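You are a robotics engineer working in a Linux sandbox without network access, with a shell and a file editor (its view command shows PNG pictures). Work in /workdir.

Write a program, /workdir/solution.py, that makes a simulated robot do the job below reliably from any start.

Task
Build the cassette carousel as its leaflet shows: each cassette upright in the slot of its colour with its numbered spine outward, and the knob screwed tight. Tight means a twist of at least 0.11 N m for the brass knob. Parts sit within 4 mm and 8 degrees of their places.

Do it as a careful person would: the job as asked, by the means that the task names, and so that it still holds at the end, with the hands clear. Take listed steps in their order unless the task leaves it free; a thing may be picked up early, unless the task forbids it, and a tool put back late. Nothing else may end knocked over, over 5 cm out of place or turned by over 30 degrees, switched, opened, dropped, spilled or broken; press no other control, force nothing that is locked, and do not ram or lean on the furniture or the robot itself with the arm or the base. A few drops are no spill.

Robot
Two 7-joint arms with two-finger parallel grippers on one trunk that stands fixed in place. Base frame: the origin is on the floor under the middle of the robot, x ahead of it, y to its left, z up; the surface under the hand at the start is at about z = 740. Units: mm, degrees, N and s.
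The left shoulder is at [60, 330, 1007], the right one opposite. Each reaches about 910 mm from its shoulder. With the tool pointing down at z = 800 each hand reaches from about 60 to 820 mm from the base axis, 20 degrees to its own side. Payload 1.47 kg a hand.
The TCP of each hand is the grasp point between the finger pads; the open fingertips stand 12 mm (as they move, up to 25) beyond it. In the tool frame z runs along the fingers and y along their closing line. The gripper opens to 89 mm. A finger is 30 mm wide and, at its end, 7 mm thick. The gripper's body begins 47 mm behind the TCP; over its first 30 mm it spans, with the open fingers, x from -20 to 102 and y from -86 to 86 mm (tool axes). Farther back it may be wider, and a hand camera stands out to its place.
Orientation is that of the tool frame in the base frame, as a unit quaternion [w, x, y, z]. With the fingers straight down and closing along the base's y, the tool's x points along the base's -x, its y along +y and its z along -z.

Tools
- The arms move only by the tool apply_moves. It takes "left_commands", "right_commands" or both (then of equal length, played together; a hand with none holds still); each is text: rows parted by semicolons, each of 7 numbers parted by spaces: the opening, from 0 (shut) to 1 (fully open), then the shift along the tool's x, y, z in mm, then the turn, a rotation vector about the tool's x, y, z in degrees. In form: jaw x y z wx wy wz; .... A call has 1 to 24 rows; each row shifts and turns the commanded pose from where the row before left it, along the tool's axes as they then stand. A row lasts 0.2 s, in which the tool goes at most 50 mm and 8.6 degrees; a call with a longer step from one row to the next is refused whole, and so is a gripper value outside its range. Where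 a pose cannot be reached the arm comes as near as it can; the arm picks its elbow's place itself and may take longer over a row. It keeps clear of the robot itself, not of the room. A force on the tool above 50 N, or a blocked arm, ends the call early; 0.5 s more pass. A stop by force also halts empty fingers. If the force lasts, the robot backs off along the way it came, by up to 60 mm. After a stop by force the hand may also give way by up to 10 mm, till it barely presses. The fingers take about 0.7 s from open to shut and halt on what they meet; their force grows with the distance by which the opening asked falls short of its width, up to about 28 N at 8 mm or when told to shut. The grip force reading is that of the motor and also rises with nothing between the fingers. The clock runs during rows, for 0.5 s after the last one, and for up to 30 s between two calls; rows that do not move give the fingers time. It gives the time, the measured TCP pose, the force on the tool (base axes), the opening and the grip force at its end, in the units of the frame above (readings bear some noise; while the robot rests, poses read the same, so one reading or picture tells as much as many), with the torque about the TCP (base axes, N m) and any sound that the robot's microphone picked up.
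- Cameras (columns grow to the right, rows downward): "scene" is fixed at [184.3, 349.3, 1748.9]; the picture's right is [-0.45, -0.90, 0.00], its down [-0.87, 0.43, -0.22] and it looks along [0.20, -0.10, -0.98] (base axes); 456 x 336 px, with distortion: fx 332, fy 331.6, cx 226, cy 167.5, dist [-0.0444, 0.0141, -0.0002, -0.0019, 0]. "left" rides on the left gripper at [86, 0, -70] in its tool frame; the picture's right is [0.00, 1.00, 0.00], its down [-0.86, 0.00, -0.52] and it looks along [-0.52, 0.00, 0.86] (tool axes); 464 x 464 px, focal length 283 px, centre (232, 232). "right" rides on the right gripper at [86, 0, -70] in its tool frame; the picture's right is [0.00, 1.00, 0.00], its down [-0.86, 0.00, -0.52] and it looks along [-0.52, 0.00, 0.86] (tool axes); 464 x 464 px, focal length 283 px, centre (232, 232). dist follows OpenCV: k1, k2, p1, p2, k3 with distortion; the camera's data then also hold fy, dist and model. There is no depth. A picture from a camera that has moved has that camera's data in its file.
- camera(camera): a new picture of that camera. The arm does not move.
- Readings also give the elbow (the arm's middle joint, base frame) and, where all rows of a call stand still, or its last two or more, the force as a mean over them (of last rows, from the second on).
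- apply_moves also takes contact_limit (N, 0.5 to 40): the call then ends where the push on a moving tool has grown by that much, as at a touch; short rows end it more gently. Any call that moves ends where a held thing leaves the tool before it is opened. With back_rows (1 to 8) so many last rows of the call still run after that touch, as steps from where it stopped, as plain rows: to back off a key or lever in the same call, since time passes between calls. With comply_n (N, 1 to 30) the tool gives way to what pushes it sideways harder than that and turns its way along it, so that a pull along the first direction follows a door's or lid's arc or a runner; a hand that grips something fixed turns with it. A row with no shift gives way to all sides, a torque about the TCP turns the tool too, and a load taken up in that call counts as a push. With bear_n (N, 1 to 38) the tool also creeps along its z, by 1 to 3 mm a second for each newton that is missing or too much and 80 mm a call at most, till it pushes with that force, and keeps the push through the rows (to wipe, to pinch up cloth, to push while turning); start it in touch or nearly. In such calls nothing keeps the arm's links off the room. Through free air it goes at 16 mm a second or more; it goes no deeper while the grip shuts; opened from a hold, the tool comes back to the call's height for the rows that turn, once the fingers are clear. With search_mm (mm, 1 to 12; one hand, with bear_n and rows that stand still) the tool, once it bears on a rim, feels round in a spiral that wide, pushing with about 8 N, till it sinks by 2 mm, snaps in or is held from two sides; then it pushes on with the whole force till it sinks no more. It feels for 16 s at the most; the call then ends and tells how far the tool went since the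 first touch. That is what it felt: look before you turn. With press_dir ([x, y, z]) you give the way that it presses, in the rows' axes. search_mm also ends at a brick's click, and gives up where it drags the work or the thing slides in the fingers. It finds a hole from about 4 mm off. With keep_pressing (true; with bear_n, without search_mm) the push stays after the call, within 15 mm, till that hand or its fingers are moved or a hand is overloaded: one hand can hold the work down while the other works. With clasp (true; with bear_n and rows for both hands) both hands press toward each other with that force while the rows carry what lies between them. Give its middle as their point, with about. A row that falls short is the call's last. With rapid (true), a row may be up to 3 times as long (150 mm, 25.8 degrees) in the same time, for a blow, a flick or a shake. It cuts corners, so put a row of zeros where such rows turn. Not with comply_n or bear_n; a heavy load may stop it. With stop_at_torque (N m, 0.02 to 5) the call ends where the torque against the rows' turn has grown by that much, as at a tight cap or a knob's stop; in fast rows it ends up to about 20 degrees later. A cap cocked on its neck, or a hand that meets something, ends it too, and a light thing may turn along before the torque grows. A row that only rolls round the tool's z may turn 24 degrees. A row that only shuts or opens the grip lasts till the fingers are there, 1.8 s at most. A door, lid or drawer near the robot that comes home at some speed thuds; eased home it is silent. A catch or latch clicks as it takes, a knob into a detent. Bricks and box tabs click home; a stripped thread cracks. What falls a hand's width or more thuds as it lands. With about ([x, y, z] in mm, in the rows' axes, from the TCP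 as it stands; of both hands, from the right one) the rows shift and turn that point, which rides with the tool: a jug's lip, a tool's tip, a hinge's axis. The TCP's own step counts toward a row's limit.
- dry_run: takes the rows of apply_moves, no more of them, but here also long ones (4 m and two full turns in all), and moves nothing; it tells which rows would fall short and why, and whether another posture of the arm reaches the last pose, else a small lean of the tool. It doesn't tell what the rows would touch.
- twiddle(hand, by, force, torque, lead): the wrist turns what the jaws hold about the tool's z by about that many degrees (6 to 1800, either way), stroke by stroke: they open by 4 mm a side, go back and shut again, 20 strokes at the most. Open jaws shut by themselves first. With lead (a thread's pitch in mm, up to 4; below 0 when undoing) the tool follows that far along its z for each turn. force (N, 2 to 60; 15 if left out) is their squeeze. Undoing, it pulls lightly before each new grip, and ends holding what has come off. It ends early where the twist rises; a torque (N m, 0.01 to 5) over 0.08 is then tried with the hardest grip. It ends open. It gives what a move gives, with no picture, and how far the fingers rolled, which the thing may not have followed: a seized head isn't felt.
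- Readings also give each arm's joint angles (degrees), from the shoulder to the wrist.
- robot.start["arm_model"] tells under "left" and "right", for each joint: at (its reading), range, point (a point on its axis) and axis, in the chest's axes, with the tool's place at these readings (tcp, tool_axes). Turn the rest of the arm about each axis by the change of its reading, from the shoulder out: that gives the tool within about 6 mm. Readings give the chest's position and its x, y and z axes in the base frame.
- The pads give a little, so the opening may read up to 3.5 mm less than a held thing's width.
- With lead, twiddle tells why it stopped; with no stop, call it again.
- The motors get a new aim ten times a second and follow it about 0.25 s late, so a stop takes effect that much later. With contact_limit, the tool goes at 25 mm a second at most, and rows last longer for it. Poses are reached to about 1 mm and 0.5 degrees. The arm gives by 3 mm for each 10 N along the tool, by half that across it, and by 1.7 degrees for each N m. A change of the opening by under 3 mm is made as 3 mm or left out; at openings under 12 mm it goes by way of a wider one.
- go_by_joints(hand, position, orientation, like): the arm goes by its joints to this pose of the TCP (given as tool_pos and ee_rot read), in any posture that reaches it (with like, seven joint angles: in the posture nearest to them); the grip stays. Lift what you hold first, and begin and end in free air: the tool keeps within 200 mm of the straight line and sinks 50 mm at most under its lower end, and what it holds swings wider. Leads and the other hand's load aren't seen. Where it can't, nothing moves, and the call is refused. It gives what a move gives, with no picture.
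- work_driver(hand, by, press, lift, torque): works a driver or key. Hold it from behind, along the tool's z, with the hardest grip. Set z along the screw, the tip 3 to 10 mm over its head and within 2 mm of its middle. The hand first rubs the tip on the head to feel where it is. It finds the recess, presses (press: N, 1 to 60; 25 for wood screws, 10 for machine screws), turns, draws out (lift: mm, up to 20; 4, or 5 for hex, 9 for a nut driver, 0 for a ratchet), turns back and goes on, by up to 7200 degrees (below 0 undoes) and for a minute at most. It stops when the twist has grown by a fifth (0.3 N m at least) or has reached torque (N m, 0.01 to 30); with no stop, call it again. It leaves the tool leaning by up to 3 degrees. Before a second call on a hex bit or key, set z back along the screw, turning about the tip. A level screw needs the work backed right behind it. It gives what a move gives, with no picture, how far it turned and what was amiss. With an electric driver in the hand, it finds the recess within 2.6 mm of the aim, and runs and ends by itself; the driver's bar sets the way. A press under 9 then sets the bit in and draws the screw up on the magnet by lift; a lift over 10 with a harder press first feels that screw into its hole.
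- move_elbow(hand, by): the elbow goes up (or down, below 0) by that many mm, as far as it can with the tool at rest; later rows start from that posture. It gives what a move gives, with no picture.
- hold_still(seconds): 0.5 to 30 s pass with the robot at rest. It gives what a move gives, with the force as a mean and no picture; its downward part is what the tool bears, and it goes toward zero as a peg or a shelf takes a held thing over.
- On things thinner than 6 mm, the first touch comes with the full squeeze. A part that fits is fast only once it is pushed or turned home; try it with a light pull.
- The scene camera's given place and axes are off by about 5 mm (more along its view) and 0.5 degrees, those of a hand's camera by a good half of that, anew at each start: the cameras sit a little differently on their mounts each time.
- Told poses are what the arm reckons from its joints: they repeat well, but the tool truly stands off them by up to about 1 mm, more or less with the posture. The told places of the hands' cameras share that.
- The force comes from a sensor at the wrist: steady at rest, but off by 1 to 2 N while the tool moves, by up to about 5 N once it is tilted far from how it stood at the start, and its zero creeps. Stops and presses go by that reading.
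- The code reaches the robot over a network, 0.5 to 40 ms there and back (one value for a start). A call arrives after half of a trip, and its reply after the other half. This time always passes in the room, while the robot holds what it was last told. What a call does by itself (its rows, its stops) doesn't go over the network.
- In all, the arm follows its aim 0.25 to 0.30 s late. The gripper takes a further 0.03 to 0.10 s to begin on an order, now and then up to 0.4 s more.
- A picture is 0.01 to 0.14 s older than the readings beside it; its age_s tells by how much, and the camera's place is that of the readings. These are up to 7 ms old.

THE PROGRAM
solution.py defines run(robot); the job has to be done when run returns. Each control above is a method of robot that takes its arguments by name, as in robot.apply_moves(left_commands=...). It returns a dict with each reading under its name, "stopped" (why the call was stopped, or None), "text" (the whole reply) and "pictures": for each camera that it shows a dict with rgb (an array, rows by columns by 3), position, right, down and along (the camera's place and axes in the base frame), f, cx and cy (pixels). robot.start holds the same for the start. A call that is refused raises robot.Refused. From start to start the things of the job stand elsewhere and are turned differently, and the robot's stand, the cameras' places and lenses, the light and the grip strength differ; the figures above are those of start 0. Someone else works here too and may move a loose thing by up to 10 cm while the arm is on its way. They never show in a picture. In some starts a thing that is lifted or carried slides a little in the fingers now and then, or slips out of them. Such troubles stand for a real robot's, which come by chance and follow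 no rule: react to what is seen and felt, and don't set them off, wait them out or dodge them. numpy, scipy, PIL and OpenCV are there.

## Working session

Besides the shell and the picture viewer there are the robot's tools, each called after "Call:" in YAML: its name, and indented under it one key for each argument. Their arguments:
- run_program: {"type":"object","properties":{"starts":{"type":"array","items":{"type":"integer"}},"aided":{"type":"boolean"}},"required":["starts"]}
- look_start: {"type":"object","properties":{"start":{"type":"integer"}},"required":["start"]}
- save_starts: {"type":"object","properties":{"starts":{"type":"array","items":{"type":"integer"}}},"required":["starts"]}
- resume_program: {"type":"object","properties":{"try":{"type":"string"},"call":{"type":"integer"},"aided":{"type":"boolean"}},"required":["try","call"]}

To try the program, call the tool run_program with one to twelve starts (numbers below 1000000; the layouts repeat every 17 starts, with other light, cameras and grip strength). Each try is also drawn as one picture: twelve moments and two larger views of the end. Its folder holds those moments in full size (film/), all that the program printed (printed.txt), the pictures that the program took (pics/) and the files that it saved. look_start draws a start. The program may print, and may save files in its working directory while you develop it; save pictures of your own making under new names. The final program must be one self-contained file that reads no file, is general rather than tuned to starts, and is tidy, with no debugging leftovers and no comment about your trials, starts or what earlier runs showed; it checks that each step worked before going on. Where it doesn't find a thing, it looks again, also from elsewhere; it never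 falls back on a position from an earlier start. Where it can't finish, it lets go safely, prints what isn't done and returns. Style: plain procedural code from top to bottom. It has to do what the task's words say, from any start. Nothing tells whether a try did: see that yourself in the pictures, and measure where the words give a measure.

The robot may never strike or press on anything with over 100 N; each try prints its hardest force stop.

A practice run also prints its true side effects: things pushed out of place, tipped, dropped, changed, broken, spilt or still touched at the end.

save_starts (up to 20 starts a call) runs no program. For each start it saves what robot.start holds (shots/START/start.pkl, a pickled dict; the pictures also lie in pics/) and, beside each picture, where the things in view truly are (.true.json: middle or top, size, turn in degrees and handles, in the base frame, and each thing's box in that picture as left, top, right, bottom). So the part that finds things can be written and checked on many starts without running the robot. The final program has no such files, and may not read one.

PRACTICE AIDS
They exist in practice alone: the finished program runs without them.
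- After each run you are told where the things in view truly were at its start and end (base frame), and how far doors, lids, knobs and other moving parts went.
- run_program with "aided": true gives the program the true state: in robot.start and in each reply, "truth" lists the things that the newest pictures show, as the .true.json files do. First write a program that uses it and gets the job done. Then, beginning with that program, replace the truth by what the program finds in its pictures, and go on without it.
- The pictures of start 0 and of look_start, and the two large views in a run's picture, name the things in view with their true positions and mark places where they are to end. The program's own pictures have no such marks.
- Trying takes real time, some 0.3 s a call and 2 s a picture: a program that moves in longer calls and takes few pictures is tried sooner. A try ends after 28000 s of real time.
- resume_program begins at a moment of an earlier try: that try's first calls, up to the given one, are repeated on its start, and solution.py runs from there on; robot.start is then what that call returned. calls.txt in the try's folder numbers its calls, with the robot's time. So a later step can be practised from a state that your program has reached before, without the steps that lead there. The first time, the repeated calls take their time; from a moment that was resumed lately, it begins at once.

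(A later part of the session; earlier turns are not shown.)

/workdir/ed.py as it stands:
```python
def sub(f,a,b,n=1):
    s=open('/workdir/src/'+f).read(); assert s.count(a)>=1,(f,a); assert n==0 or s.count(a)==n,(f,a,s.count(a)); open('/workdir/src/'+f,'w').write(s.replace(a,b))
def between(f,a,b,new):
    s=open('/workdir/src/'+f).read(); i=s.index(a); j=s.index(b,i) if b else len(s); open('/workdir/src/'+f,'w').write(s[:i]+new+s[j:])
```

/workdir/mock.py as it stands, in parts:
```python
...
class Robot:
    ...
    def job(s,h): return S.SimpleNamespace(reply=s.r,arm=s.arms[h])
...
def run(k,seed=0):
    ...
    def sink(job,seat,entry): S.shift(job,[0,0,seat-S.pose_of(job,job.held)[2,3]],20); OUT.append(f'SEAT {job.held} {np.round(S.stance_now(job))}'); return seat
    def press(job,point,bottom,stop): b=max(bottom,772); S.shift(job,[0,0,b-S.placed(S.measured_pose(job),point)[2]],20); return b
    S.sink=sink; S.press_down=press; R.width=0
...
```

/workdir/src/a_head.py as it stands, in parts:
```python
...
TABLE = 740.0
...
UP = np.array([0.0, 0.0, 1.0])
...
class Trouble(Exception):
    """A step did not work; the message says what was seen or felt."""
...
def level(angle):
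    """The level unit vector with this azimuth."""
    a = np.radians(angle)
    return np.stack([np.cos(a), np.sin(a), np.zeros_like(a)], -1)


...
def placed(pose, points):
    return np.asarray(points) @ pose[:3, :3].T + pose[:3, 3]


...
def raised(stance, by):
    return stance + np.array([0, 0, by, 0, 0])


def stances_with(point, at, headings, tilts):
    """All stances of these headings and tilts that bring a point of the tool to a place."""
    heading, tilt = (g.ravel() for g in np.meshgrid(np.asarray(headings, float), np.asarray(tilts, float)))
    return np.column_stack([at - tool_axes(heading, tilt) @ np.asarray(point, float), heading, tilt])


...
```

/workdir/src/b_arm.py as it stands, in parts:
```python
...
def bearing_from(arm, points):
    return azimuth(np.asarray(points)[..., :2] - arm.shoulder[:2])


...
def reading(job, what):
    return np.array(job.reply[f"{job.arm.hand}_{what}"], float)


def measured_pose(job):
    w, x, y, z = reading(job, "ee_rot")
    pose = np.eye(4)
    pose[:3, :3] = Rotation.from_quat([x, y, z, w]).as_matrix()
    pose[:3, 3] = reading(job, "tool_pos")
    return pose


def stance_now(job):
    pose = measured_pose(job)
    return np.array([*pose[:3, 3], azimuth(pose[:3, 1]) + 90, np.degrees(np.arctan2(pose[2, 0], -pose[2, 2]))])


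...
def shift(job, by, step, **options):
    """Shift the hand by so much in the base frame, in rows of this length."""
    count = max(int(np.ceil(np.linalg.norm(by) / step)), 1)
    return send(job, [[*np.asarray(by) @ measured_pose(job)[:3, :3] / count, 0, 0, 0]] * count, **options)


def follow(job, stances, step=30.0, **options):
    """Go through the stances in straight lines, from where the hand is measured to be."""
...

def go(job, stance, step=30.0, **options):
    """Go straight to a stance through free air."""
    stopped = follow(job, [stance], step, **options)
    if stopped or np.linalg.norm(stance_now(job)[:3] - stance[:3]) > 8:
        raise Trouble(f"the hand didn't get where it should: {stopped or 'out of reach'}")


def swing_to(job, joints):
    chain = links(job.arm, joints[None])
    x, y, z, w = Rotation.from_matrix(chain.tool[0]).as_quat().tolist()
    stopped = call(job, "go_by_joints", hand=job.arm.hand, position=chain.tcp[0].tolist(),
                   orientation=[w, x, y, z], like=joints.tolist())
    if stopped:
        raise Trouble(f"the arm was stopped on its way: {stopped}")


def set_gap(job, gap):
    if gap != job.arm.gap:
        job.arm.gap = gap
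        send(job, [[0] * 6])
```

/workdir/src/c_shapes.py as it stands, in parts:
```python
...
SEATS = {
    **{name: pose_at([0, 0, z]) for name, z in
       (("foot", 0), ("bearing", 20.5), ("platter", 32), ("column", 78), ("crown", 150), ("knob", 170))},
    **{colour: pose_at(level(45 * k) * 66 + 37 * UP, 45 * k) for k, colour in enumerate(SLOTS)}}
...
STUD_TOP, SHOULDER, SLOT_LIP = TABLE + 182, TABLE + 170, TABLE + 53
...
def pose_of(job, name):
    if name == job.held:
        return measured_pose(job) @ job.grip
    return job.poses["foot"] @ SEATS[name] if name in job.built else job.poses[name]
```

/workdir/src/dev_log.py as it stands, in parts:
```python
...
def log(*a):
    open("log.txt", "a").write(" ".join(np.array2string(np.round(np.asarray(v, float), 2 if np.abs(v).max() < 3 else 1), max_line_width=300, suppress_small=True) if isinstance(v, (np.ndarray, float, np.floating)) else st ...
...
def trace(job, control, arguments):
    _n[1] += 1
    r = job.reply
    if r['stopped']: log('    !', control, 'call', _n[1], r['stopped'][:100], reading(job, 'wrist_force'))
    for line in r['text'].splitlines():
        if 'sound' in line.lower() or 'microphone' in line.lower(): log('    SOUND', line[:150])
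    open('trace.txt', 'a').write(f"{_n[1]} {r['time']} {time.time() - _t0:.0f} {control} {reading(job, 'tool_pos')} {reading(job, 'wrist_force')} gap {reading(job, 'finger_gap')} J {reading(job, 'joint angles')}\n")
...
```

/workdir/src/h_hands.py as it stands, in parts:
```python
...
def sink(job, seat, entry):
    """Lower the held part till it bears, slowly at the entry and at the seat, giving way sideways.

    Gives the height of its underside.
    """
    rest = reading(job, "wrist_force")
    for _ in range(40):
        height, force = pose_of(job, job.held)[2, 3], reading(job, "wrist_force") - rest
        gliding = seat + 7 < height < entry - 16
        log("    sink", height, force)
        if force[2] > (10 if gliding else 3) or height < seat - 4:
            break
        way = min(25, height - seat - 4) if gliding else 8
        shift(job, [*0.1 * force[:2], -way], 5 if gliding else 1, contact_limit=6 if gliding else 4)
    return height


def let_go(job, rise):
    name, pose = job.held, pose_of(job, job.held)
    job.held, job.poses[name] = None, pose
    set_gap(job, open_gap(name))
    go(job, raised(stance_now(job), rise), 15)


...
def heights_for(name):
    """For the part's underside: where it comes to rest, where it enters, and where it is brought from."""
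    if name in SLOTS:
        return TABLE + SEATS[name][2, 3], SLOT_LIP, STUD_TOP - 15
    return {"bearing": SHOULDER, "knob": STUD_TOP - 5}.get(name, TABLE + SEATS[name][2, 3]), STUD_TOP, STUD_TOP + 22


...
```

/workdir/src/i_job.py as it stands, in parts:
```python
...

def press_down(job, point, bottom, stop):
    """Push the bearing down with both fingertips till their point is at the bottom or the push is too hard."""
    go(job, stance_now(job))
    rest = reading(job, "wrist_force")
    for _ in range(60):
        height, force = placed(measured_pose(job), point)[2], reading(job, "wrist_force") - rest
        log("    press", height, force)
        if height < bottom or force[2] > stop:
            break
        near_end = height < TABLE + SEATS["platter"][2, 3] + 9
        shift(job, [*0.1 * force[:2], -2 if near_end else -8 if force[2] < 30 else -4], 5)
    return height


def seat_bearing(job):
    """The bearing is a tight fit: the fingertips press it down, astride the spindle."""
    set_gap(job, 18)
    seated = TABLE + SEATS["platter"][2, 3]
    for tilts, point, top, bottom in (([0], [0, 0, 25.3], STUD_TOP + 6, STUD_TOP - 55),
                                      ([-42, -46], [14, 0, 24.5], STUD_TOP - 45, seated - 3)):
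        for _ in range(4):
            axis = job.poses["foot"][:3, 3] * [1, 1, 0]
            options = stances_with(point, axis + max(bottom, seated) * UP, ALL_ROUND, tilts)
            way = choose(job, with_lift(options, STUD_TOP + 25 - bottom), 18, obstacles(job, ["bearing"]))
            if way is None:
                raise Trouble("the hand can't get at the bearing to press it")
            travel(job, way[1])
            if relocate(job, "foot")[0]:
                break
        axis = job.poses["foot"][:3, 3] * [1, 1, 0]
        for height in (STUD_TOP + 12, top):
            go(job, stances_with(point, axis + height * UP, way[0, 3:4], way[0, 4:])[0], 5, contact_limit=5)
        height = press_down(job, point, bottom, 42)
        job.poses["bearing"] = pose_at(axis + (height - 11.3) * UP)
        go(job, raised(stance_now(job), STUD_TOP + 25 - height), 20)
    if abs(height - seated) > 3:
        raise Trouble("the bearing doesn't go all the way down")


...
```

```bash
cd /workdir; tail -n +17 runs/024_start7/log.txt | cut -c1-170 | awk '!/press/ || n++<22 || n>58'; tail -3 runs/024_start7/trace.txt
```

```text
== foot 41.9
foot [484.9 109.6 740. ] spare 19. 31. 478.8 53.6
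== bearing 41.9
  travel [ 485.   110.1 1040.3   97.9   -0.1] to [280.4 338.1 827.7 140.   10. ] up 1040.3 via 0 cost 3. least 42.6
  pic 9 call 37 foot [485.0, 109.0, 831.0] y-112.0 t0 z[740.0, 922.0]
  relocate bearing 1.14 [280.2 337.5 740. ] -0.16 moved [-0.16 -0.59]
  pic 10 call 43 foot [485.0, 109.0, 831.0] y-112.0 t0 z[740.0, 922.0]
  picked bearing [280.2 337.6 767.8 140.   10. ] gap 42. fit 0.98 grip [-4.8  0.6 27.6] moved [0.56 1.01]
  travel [280.7 337.9 780.  139.8   9.8] to [484.4 109.9 972.   60.    9.9] up 900. via 0 cost 6. least 20.5
  pic 11 call 50 foot [485.0, 109.0, 831.0] y-112.0 t0 z[740.0, 922.0] bearing [484.0, 109.0, 949.0] y117.0 t0 z[944.0, 955.0]
  relocate foot 1.19 [484.9 110.1 740. ] -0.28 moved [0.   0.47]
  grip bearing 0.93 1.08 [-1.52 -0.73  1.63] 2.84
  aim bearing [-0.28  0.43] (0, 0)
    sink 927.1 [0. 0. 0.]
    sink 918.9 [ 0.3  0.1 -0.2]
    sink 910.6 [-0.1  0.   0.1]
    ! apply_moves call 56 stopped in row 7 (left hand): the force on the tool changed by as much as was asked; the commanded p [-0.2 -0.2 -0.3]
    sink 907.8 [ 0.  -0.3  0.8]
    ! apply_moves call 57 stopped in row 5 (left hand): the force on the tool changed by as much as was asked; the commanded p [ 0.2 -0.2  0. ]
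    sink 907.8 [ 0.4 -0.3  1.1]
    ! apply_moves call 58 stopped in row 4 (left hand): the force on the tool changed by as much as was asked; the commanded p [ 0.1  0.  -0.2]
    sink 907.8 [ 0.3 -0.1  0.9]
    ! apply_moves call 59 stopped in row 4 (left hand): the force on the tool changed by as much as was asked; the commanded p [-0.1  0.1  0. ]
    sink 907.7 [0.1 0.  1.1]
    ! apply_moves call 60 stopped in row 4 (left hand): the force on the tool changed by as much as was asked; the commanded p [-0.2  0.  -0.3]
    sink 907.7 [ 0.  -0.1  0.8]
    ! apply_moves call 61 stopped in row 4 (left hand): the force on the tool changed by as much as was asked; the commanded p [-0.1  0.  -0.1]
    sink 907.7 [ 0.1 -0.1  1. ]
    ! apply_moves call 62 stopped in row 5 (left hand): the force on the tool changed by as much as was asked; the commanded p [ 0.3 -0.2 -0.3]
    sink 907.7 [ 0.5 -0.3  0.8]
    ! apply_moves call 63 stopped in row 4 (left hand): the force on the tool changed by as much as was asked; the commanded p [-0.1 -0.1 -0.1]
    sink 907.7 [ 0.1 -0.2  1. ]
    ! apply_moves call 64 stopped in row 4 (left hand): the force on the tool changed by as much as was asked; the commanded p [-0.1  0.  -0.3]
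    sink 907.7 [ 0.1 -0.1  0.8]
    ! apply_moves call 65 stopped in row 5 (left hand): the force on the tool changed by as much as was asked; the commanded p [ 0.4 -0.1 -0.1]
    sink 907.7 [ 0.6 -0.2  1. ]
    ! apply_moves call 66 stopped in row 4 (left hand): the force on the tool changed by as much as was asked; the commanded p [ 0.2 -0.1 -0.1]
    sink 907.6 [ 0.4 -0.2  1. ]
    ! apply_moves call 67 stopped in row 5 (left hand): the force on the tool changed by as much as was asked; the commanded p [ 0.3 -0.2 -0.4]
    sink 907.6 [ 0.5 -0.3  0.7]
    ! apply_moves call 68 stopped in row 4 (left hand): the force on the tool changed by as much as was asked; the commanded p [ 0.  -0.2 -0.2]
    sink 907.6 [ 0.2 -0.3  0.9]
    ! apply_moves call 69 stopped in row 5 (left hand): the force on the tool changed by as much as was asked; the commanded p [ 0.4 -0.2 -0.1]
    sink 907.6 [ 0.6 -0.3  1. ]
    ! apply_moves call 70 stopped in row 4 (left hand): the force on the tool changed by as much as was asked; the commanded p [ 0.1  0.  -0.2]
    sink 907.6 [ 0.3 -0.1  0.9]
    ! apply_moves call 71 stopped in row 5 (left hand): the force on the tool changed by as much as was asked; the commanded p [ 0.4 -0.2  0. ]
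    sink 907.5 [ 0.6 -0.3  1.1]
    ! apply_moves call 72 stopped in row 4 (left hand): the force on the tool changed by as much as was asked; the commanded p [ 0.1 -0.2 -0.1]
    sink 907.5 [ 0.3 -0.3  1. ]
    ! apply_moves call 73 stopped in row 4 (left hand): the force on the tool changed by as much as was asked; the commanded p [0.1 0.1 0. ]
    sink 907.5 [0.3 0.  1.1]
    ! apply_moves call 74 stopped in row 4 (left hand): the force on the tool changed by as much as was asked; the commanded p [-0.2 -0.1 -0.1]
    sink 907.5 [ 0.  -0.2  1. ]
    ! apply_moves call 75 stopped in row 5 (left hand): the force on the tool changed by as much as was asked; the commanded p [ 0.4 -0.4 -0.1]
    sink 907.5 [ 0.6 -0.5  1. ]
    ! apply_moves call 76 stopped in row 4 (left hand): the force on the tool changed by as much as was asked; the commanded p [ 0.1 -0.2 -0.1]
    sink 907.5 [ 0.3 -0.3  1. ]
    ! apply_moves call 77 stopped in row 4 (left hand): the force on the tool changed by as much as was asked; the commanded p [ 0.1  0.  -0.1]
    sink 907.4 [ 0.3 -0.1  1. ]
    ! apply_moves call 78 stopped in row 4 (left hand): the force on the tool changed by as much as was asked; the commanded p [ 0.3 -0.1 -0.1]
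    sink 907.4 [ 0.5 -0.2  1. ]
    ! apply_moves call 79 stopped in row 4 (left hand): the force on the tool changed by as much as was asked; the commanded p [ 0.2  0.  -0.1]
    sink 907.4 [ 0.4 -0.1  1. ]
    ! apply_moves call 80 stopped in row 5 (left hand): the force on the tool changed by as much as was asked; the commanded p [ 0.4 -0.2 -0.4]
    sink 907.4 [ 0.6 -0.3  0.7]
    ! apply_moves call 81 stopped in row 4 (left hand): the force on the tool changed by as much as was asked; the commanded p [ 0.2 -0.1 -0.1]
    sink 907.4 [ 0.4 -0.2  1. ]
    ! apply_moves call 82 stopped in row 4 (left hand): the force on the tool changed by as much as was asked; the commanded p [ 0.1 -0.1 -0.1]
    sink 907.4 [ 0.3 -0.2  1. ]
    ! apply_moves call 83 stopped in row 4 (left hand): the force on the tool changed by as much as was asked; the commanded p [0.1 0.1 0. ]
    sink 907.3 [0.3 0.  1.1]
    ! apply_moves call 84 stopped in row 4 (left hand): the force on the tool changed by as much as was asked; the commanded p [ 0.3  0.1 -0.1]
    sink 907.3 [0.5 0.  1. ]
    ! apply_moves call 85 stopped in row 4 (left hand): the force on the tool changed by as much as was asked; the commanded p [ 0.  -0.1 -0.3]
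    sink 907.3 [ 0.2 -0.2  0.8]
    ! apply_moves call 86 stopped in row 5 (left hand): the force on the tool changed by as much as was asked; the commanded p [ 0.5 -0.3 -0.2]
    sink 907.3 [ 0.7 -0.4  0.9]
    ! apply_moves call 87 stopped in row 4 (left hand): the force on the tool changed by as much as was asked; the commanded p [ 0.3 -0.1 -0.3]
    sink 907.3 [ 0.5 -0.2  0.8]
    ! apply_moves call 88 stopped in row 5 (left hand): the force on the tool changed by as much as was asked; the commanded p [ 0.3 -0.3 -0.2]
    sink 907.1 [ 0.5 -0.4  0.9]
    ! apply_moves call 89 stopped in row 4 (left hand): the force on the tool changed by as much as was asked; the commanded p [ 0.3 -0.2 -0.3]
    sink 907.1 [ 0.5 -0.3  0.8]
    ! apply_moves call 90 stopped in row 4 (left hand): the force on the tool changed by as much as was asked; the commanded p [ 0.   0.  -0.3]
    sink 907.1 [ 0.2 -0.1  0.8]
    ! apply_moves call 91 stopped in row 4 (left hand): the force on the tool changed by as much as was asked; the commanded p [-0.1 -0.1 -0.1]
    sink 907.1 [ 0.1 -0.2  1. ]
    ! apply_moves call 92 stopped in row 5 (left hand): the force on the tool changed by as much as was asked; the commanded p [ 0.2 -0.3 -0.1]
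    sink 907.1 [ 0.4 -0.4  1. ]
    ! apply_moves call 93 stopped in row 4 (left hand): the force on the tool changed by as much as was asked; the commanded p [ 0.2 -0.1 -0.1]
  travel [484.  109.7 960.3  60.1  10.1] to [484.9 110.1 972.3  70.    0. ] up 980.3 via 0 cost 1. least 33.1
  pic 12 call 100 foot [485.0, 109.0, 831.0] y-112.0 t0 z[740.0, 922.0]
  relocate foot 1.1 [484.8 109.6 740. ] -0.28 moved [-0.08 -0.51]
    press 927.6 [0. 0. 0.]
    press 920.1 [-0.3  0.   0. ]
    press 916.7 [-1.6  0.9  7.2]
    press 913.8 [-2.   0.2 14.5]
    press 909.2 [-6.5  2.5 20.8]
    ! apply_moves call 109 stopped in row 1 (left hand): the held thing left the tool; the commanded pose is now the measured o [-1.   0.6  1.2]
    press 908.4 [-1.2  0.5  1.2]
    press 908.5 [-8.1  4.5 16.3]
    press 908.7 [-6.1  2.7 26.2]
    press 908.5 [-14.6   7.   40.2]
    press 908.5 [-13.    6.8  43.4]
STOPPED the hand didn't get where it should: out of reach
112 162.7 160 apply_moves [488.2 108.3 933.8] [-14.4   7.1  40.2] gap 16.0 J [ 23.1   3.4   4.4 119.1  -0.4  56.   97.8]
113 164.1 162 apply_moves [488.2 108.4 933.8] [-12.8   6.9  43.4] gap 16.4 J [ 23.    3.2   4.3 119.3  -0.2  55.7  97.5]
114 165.6 163 apply_moves [484.9 109.4 943.6] [ 0.2 -0.2 -0.1] gap 18.5 J [ 23.    3.8   4.5 116.2  -0.2  61.   97.6]
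```

```bash
cd /workdir; python3 - <<'E'
from ed import *
between('b_arm.py','def go(','def swing_to','''def go(job, stance, step=30.0, **options):
    """Go straight to a stance through free air."""
    for _ in range(3):
        stopped = follow(job, [stance], step, **options)
        miss = np.linalg.norm(stance_now(job)[:3] - stance[:3])
        if stopped or miss < 2.5:
            break
    if stopped or miss > 8:
        raise Trouble(f"the hand didn't get where it should: {stopped or 'out of reach'}")


''')
between('h_hands.py','    rest = reading(job, "wrist_force")','def let_go','''    rest, height, snags = reading(job, "wrist_force"), pose_of(job, job.held)[2, 3], 0
    while height > seat - 4 and snags < 4:
        force, gliding = reading(job, "wrist_force") - rest, seat + 7 < height < entry - 16
        way = min(25, height - seat - 4) if gliding else 8
        stopped = shift(job, [*0.1 * force[:2], -way], 5 if gliding else 1, contact_limit=8 if gliding else 4)
        before, height = height, pose_of(job, job.held)[2, 3]
        log("    sink", height, reading(job, "wrist_force") - rest)
        if stopped or before - height < 0.3 * way:
            snags += 1 if gliding else 4
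    return height


''')
sub('h_hands.py','"bearing": SHOULDER,','"bearing": SHOULDER - 1.5,')
between('i_job.py','def press_down','def seat_bearing','''def press_down(job, point, bottom):
    """Push down till a point of the tool is at this height or the push grows too hard; gives the height.

    Under load the arm strays outward, so each step also leans against that.
    """
    rest, start = reading(job, "wrist_force"), placed(measured_pose(job), point)
    outward, leaned = level(bearing_from(job.arm, start)), np.zeros(3)
    for _ in range(70):
        here, force = placed(measured_pose(job), point), reading(job, "wrist_force") - rest
        log("    press", here - start * [1, 1, 0], force)
        if here[2] < bottom or force[2] > 43:
            break
        way = 4 if here[2] < TABLE + SEATS["platter"][2, 3] + 6 or force[2] > 34 else 8
        strayed = here - start - np.clip(here - start, -1, 1)
        lean = (0.12 * force - 0.5 * strayed - 0.15 * way * outward * (1 < force[2] < 20)) * [1, 1, 0]
        leaned = np.zeros(3) if shift(job, lean - way * UP, 4) else leaned + lean
    shift(job, (0.55 * force[2] + 3) * UP - leaned, 8)
    return here[2]


''')
sub('i_job.py',"set_gap(job, 18)","set_gap(job, 23)")
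sub('i_job.py',"- bottom), 18, obst","- bottom), 23, obst")
sub('i_job.py',"press_down(job, point, bottom, 42)","press_down(job, point, bottom)")
sub('i_job.py',"go(job, raised(stance_now(job), STUD_TOP + 25 - height), 20)","go(job, stances_with(point, axis + (STUD_TOP + 25) * UP, way[0, 3:4], way[0, 4:])[0], 20)")
sub('dev_log.py',"r['stopped'][:100]","r['stopped'].split('):')[-1][:45]")
E
sed -i 's/def press(job,point,bottom,stop)/def press(job,point,bottom)/' mock.py; ./mk.sh dev_log.py
```

```text
(no output)
```

Call:
run_program:
  starts: [7]
  aided: true

```text
start 7: the program ran to its end; ended at 531 s after 424 calls; force stops 0; side effects: none; picture: runs/025_start7/film.png
truly, at the start (base frame, mm): carousel foot middle [485.0, 109.0, 831.0], turned -112.0 degrees; brass bearing middle [280.0, 338.0, 745.0], turned -163.0 degrees; carousel platter middle [476.0, -118.0, 763.0], turned -84.0 degrees; red cassette case middle [502.0, 348.0, 798.0], turned -90.0 degrees; orange cassette case middle [398.0, 302.0, 798.0], turned -90.0 degrees; yellow cassette case middle [502.0, 256.0, 798.0], turned -90.0 degrees; green cassette case middle [398.0, 394.0, 798.0], turned -90.0 degrees; teal cassette case middle [398.0, 256.0, 798.0], turned -90.0 degrees; blue cassette case middle [502.0, 302.0, 798.0], turned -90.0 degrees; purple cassette case middle [398.0, 348.0, 798.0], turned -90.0 degrees; pink cassette case middle [502.0, 394.0, 798.0], turned -90.0 degrees; carousel column middle [237.0, 180.0, 776.0], turned -180.0 degrees; carousel crown middle [282.0, -79.0, 750.0], turned -36.0 degrees; brass knob middle [322.0, 208.0, 755.0], turned -115.0 degrees; carousel leaflet middle [740.0, 123.0, 873.0], turned -88.0 degrees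; paper panel middle [503.0, -350.0, 811.0], turned -90.0 degrees
truly, at the end (base frame, mm): carousel platter middle [485.0, 109.0, 794.0], turned -94.0 degrees; red cassette case middle [420.0, 115.0, 831.0], turned -95.0 degrees; orange cassette case middle [435.0, 67.0, 831.0], turned -50.0 degrees; yellow cassette case middle [479.0, 44.0, 831.0], turned -5.0 degrees; teal cassette case middle [398.0, 256.0, 798.0], turned -90.0 degrees; blue cassette case middle [603.0, 308.0, 773.0], turned 27.0 degrees; purple cassette case middle [491.0, 175.0, 832.0], turned 176.0 degrees; pink cassette case middle [443.0, 159.0, 831.0], turned -140.0 degrees; carousel crown middle [282.0, -79.0, 750.0], turned -36.0 degrees; brass knob middle [322.0, 208.0, 755.0], turned -115.0 degrees; paper panel middle [423.0, -350.0, 811.0], turned -90.0 degrees; paper panel middle [467.0, -350.0, 811.0], turned -90.0 degrees; paper panel middle [503.0, -350.0, 811.0], turned -90.0 degrees; paper panel middle [543.0, -350.0, 811.0], turned -90.0 degrees; lantern post middle [305.0, -421.0, 828.0], turned 0.0 degrees; lantern post middle [305.0, -369.0, 828.0], turned 90.0 degrees
Stopped: the blue left the fingers. Not done: blue, teal, crown, knob.
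```

```bash
cd /workdir; grep -v "pic \|travel" runs/025_start7/log.txt | tail -n +10 | cut -c1-130 | awk '!/press/ || n++%3==0' | awk '!/sink/ || m++%3==0' | head -150; tail -5 runs/025_start7/log.txt | cut -c1-200;  tail -5 runs/025_start7/trace.txt
```

```text
== bearing 41.9
  relocate bearing 1.12 [280.5 337.5 740. ] -0.1 moved [-0.1  -0.89]
  picked bearing [280.5 337.5 767.8 140.   10. ] gap 42. fit 0.97 grip [-4.7  0.1 26.9] moved [-0.13  0.34]
  relocate foot 1.13 [484.8 109.9 740. ] 0.22 moved [-0.15  0.23]
  grip bearing 0.94 1.1 [ 0.   -0.41  0.05] 2.37
  aim bearing [ 0.29 -0.68] (0, 0)
    sink 919. [0.1 0.2 0. ]
    ! apply_moves call 56  the force on the tool changed by as much as  [-0.1  0.2 -0.2]
  relocate foot 1.11 [484.9 109.5 740. ] 0.22 moved [ 0.1  -0.37]
    press [  0.   0. 929.] [0. 0. 0.]
    press [  1.9  -0.5 914. ] [-0.8  1.3 14.8]
    press [  1.5  -0.5 896.9] [-0.3  0.4 23.8]
    press [  0.7   0.  872.4] [-1.6  1.  25. ]
  relocate foot 0.94 [484.7 109.  740. ] 0.22 moved [-0.21 -0.51]
    press [ -0.4   0.  869. ] [ 0.   0.  -0.2]
    press [  0.3   0.3 857.5] [-3.   1.9 25.3]
    press [  0.    0.5 833.9] [-1.5  0.  25.4]
    press [  0.2   0.7 808.7] [ 0.4  0.1 24. ]
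    press [ -0.1   0.7 785.7] [-0.1  0.2 24.5]
    press [ -0.2   0.2 772.2] [-1.9  0.5 30.3]
== platter 144.3
  relocate platter 0.85 [ 476. -118.  740.] -173.7 moved [-0.09 -0.63]
  picked platter [ 481.4 -114.9  796.    30.   -35. ] gap 40.8 fit 0.44 grip [25.5 -0.1 50. ] moved [-0.92 -0.48]
  grip platter 0.48 0.8 [-0.1   0.26 -2.7 ] 0.
  aim platter [ 0.32 -0.6 ] (0, 0)
    sink 919.9 [0.3 0.1 0.1]
    sink 879.3 [0.2 0.4 0.1]
    sink 804.4 [-2.6  1.7  1. ]
    ! apply_moves call 134  the force on the tool changed by as much as  [ 0.   0.6 -2.5]
    sink 773.4 [0.1 0.2 0.5]
== column 185.2
  relocate column 1.3 [237.2 180.4 740. ] 0.17 moved [ 0.23 -0.76]
  picked column [238.7 179.2 817.1 320.  -10. ] gap 27.2 fit 1.15 grip [10.6  0.1 76.4] moved [-0.36  0.72]
  relocate foot 1.01 [484.7 109.  740. ] 176.7 moved [ 0.01 -0.06]
  grip column 0.33 1.12 [ 2.5  0.6 10.7] 0.02
  aim column [-0.05  0.34] (0, 0)
    sink 902.4 [ 0.3  0.2 -0.3]
    sink 827.1 [0.2 0.3 0. ]
    ! apply_moves call 166  the force on the tool changed by as much as  [0.3 0.3 0.2]
== green 226.5
  relocate green 1.19 [398.4 393.7 744. ] 179.9 moved [ 0.51 -0.85]
  picked green [398.4 393.7 851.3 359.9   0. ] gap 16.8 fit 1.03 grip [ -1.7  -0.  107.3] moved [-0.94  0.12]
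  relocate foot 0.93 [484.6 109.8 740. ] 176.9 moved [-0.14  0.86]
  relocate foot 0.9 [484.7 109.8 740. ] 177.2 moved [ 0.06 -0.  ]
  grip green 0.91 1.06 [-4.1  0.2  1.7] 1.45
  aim green [-0.13  0.17] (0, 0)
    sink 790.8 [ 0.6 -0.4  0.1]
    ! apply_moves call 198  the force on the tool changed by as much as  [-0.2  0.2  0.1]
    sink 777. [0.1 0.1 1. ]
== yellow 266.6
  relocate yellow 1.31 [501.9 256.6 744. ] -179.5 moved [-0.05 -0.31]
  picked yellow [501.9 256.6 851.3   0.5   0. ] gap 16.8 fit 0.92 grip [ -0.4   0.  107.2] moved [-0.33  0.07]
  relocate foot 0.95 [484.9 110.6 740. ] 176.7 moved [0.22 0.74]
  relocate foot 0.89 [484.8 109.8 740. ] 176.6 moved [-0.08 -0.71]
  grip yellow 0.86 1. [-6.3 -0.1  2.5] 1.81
  aim yellow [-0.58 -1.11] (0, 0)
    ! apply_moves call 229  the force on the tool changed by as much as  [-0.3  0.   0.2]
    sink 777. [-0.2  0.   1.2]
== orange 304.6
  relocate orange 1.17 [398.1 302.8 744. ] 179.8 moved [ 0.22 -0.1 ]
  picked orange [398.1 302.8 851.3 359.8   0. ] gap 16.8 fit 1.05 grip [ -1.6   0.6 107.6] moved [-0.54 -0.14]
  relocate foot 0.98 [485.  110.3 740. ] 176.4 moved [0.16 0.5 ]
  relocate foot 0.92 [484.7 109.9 740. ] 176.4 moved [-0.3  -0.41]
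  grip orange 0.89 1.25 [-5.3 -0.8  2.4] 1.73
  aim orange [0.38 1.09] (0, 0)
    ! apply_moves call 258  the force on the tool changed by as much as  [ 0.3  0.3 -0.3]
  relocate foot 0.94 [484.7 110.  740. ] 176.5 moved [0.09 0.08]
  grip orange 1.28 1.28 [-0.04 -0.1   0.15] 0.02
  aim orange [-0.1 -3.1] (0, 2)
    sink 789.9 [-0.2  0.  -0.4]
    ! apply_moves call 265  the force on the tool changed by as much as  [0.1 0.1 0. ]
  relocate foot 0.92 [485.  109.8 740. ] 176.6 moved [ 0.26 -0.21]
  grip orange 1.28 1.28 [ 0.32  0.1  -0.  ] 0.07
  aim orange [-1.54  0.68] (0, -2)
    ! apply_moves call 272  the force on the tool changed by as much as  [ 0.1  0.1 -0.1]
    sink 789.5 [ 0.2 -0.4  0.7]
  relocate foot 0.93 [484.8 109.7 740. ] 176.3 moved [-0.26 -0.14]
  grip orange 1.24 1.24 [-0.26  0.06 -0.27] 0.01
  aim orange [-1.02 -1.88] (2, 1)
    ! apply_moves call 279  the force on the tool changed by as much as  [ 0.3  0.3 -0.2]
  relocate foot 0.94 [484.6 109.9 740. ] 176.3 moved [-0.15  0.21]
  grip orange 1.33 1.33 [-0.46 -0.16  0.  ] 0.12
  aim orange [0.42 2.13] (-2, -1)
    sink 789.7 [-0.2 -0.1  0.2]
    ! apply_moves call 286  the force on the tool changed by as much as  [-0.1  0.1  0.3]
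  relocate foot 0.93 [485.1 110.  740. ] 175.7 moved [0.54 0.16]
  grip orange 1.21 1.23 [ 1.34  0.26 -0.45] 0.4
  aim orange [-1.73  0.2 ] (2, -1)
    ! apply_moves call 293  the force on the tool changed by as much as  [0.3 0.2 0.1]
    sink 789.4 [0.1 0.2 1.1]
  relocate foot 0.93 [485.1 110.  740. ] 175.4 moved [-0.01 -0.05]
  grip orange 1.3 1.31 [ 0.26  0.01 -0.09] 0.04
  aim orange [0.98 0.02] (-2, 1)
    ! apply_moves call 300  the force on the tool changed by as much as  [-0.2  0.3 -0.6]
  relocate foot 0.92 [485.1 109.7 740. ] 175.4 moved [-0.05 -0.28]
  grip orange 1.23 1.26 [ 0.93  0.02 -0.8 ] 0.28
  aim orange [ 2.7 -3.3] (0, 4)
    sink 790.6 [-0.5  0.   1. ]
    ! apply_moves call 307  the force on the tool changed by as much as  [-0.2  0.2  0.3]
  relocate foot 0.89 [485.2 109.4 740. ] 175.8 moved [ 0.08 -0.27]
  grip orange 1.22 1.24 [ 0.72  0.33 -0.49] 0.22
  aim orange [-3.   3.9] (0, -4)
    ! apply_moves call 314  the force on the tool changed by as much as  [0.  0.2 0.2]
    sink 790.5 [ 0.  -0.1  1.3]
  relocate foot 0.93 [485.4 110.  740. ] 175.7 moved [0.23 0.56]
  grip orange 1.26 1.26 [ 0.03  0.08 -0.34] 0.05
  aim orange [-3.3 -2.7] (4, 0)
    sink 774.7 [-1.  -1.1  0.9]
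    ! apply_moves call 323  the force on the tool changed by as much as  [-0.2 -0.1  0.1]
== red 414.8
  relocate red 0.98 [502.1 347.6 744. ] -180. moved [-0.03 -1.41]
  picked red [502.1 347.6 851.3   0.    0. ] gap 16.8 fit 0.96 grip [ -0.5   0.5 106.7] moved [-0.4   0.02]
  relocate foot 0.99 [485.5 109.8 740. ] 175.3 moved [ 0.1  -0.25]
  relocate foot 0.89 [485.3 109.7 740. ] 175.4 moved [-0.2  -0.05]
  grip red 1.04 1.19 [-3.1 -0.3  1.2] 1.02
  aim red [-0.34 -0.56] (0, 0)
    sink 782.4 [-0.1 -0.1 -0.1]
    ! apply_moves call 352  the force on the tool changed by as much as  [-0.3  0.1  0.3]
== pink 450.2
  relocate pink 1.12 [502.1 394.4 744. ] 179.4 moved [ 0.12 -0.46]
  picked pink [502.1 394.4 851.3 359.4   0. ] gap 16.8 fit 1.09 grip [ -1.1  -0.3 108.1] moved [-0.95  0.5 ]
  relocate foot 0.94 [485.5 109.7 740. ] 175.3 moved [ 0.2  -0.01]
  relocate foot 0.9 [485.2 109.7 740. ] 175.4 moved [-0.33  0.03]
  grip pink 1.11 1.27 [-2.78  0.24  0.47] 0.84
  aim pink [ 0.25 -0.39] (0, 0)
    sink 782. [-0.4 -0.1  0.2]
    ! apply_moves call 381  the force on the tool changed by as much as  [ 0.1  0.1 -0.2]
== purple 484.9
  relocate purple 1.37 [398.  347.6 744. ] 179.7 moved [-0.09 -1.48]
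  picked purple [398.  347.6 851.3 359.7   0. ] gap 16.8 fit 1.15 grip [ -0.7  -0.2 107.3] moved [-0.47  0.17]
  relocate foot 0.98 [485.  109.7 740. ] 175.3 moved [-0.19  0.  ]
  relocate foot 0.91 [485.  109.6 740. ] 175.3 moved [ 0.05 -0.08]
  grip purple 1.17 1.21 [-1.1  -0.14  0.15] 0.
  aim purple [0.21 0.28] (0, 0)
    sink 782.3 [ 0.  -0.3 -0.1]
    ! apply_moves call 409  the force on the tool changed by as much as  [0.2 0.  0. ]
== blue 517.2
  relocate blue 1.14 [502.3 301.5 744. ] -179.8 moved [ 0.3  -1.55]
  picked blue [502.3 301.5 851.3   0.2   0. ] gap 16.8 fit 1.21 grip [ -0.7  -0.1 107.6] moved [-0.72  0.05]
    ! apply_moves call 424  the held thing left the tool; the commanded  [-0.2  0.1 -0.4]
STOPPED the blue left the fingers
  pic 54 call 421 foot [485.0, 109.0, 831.0] y-112.0 t0 z[740.0, 922.0]
  picked blue [502.3 301.5 851.3   0.2   0. ] gap 16.8 fit 1.21 grip [ -0.7  -0.1 107.6] moved [-0.72  0.05]
  travel [502.5 301.1 863.6   0.5  -0.1] to [ 534.6  151.8 1014.6 -139.5   -0.1] up 1063.6 via 0 cost 10. least 42.
    ! apply_moves call 424  the held thing left the tool; the commanded  [-0.2  0.1 -0.4]
STOPPED the blue left the fingers
419 526.2 588 apply_moves [502.5 301.3 851.6] [ 0.   0.1 -0.3] gap 32.0 J [3.60e+00 4.70e+00 1.00e-01 1.32e+02 0.00e+00 4.33e+01 4.20e+00]
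420 527.4 589 apply_moves [502.5 301.3 851.6] [ 0.2  0.  -0.2] gap 16.8 J [3.60e+00 4.70e+00 1.00e-01 1.32e+02 0.00e+00 4.33e+01 4.20e+00]
421 528.1 590 apply_moves [502.5 301.4 851.6] [-0.1  0.2  0. ] gap 16.8 J [3.60e+00 4.70e+00 1.00e-01 1.32e+02 0.00e+00 4.33e+01 4.20e+00]
423 529.4 592 apply_moves [502.5 301.1 863.6] [-0.1  0.  -0.9] gap 16.8 J [3.600e+00 3.400e+00 1.000e-01 1.313e+02 0.000e+00 4.540e+01 4.200e+00]
424 531.1 593 apply_moves [ 500.9  301.5 1014.5] [-0.2  0.1 -0.4] gap 0.0 J [  3.5  -6.8   0.2 116.6   0.   70.2   4.2]
```

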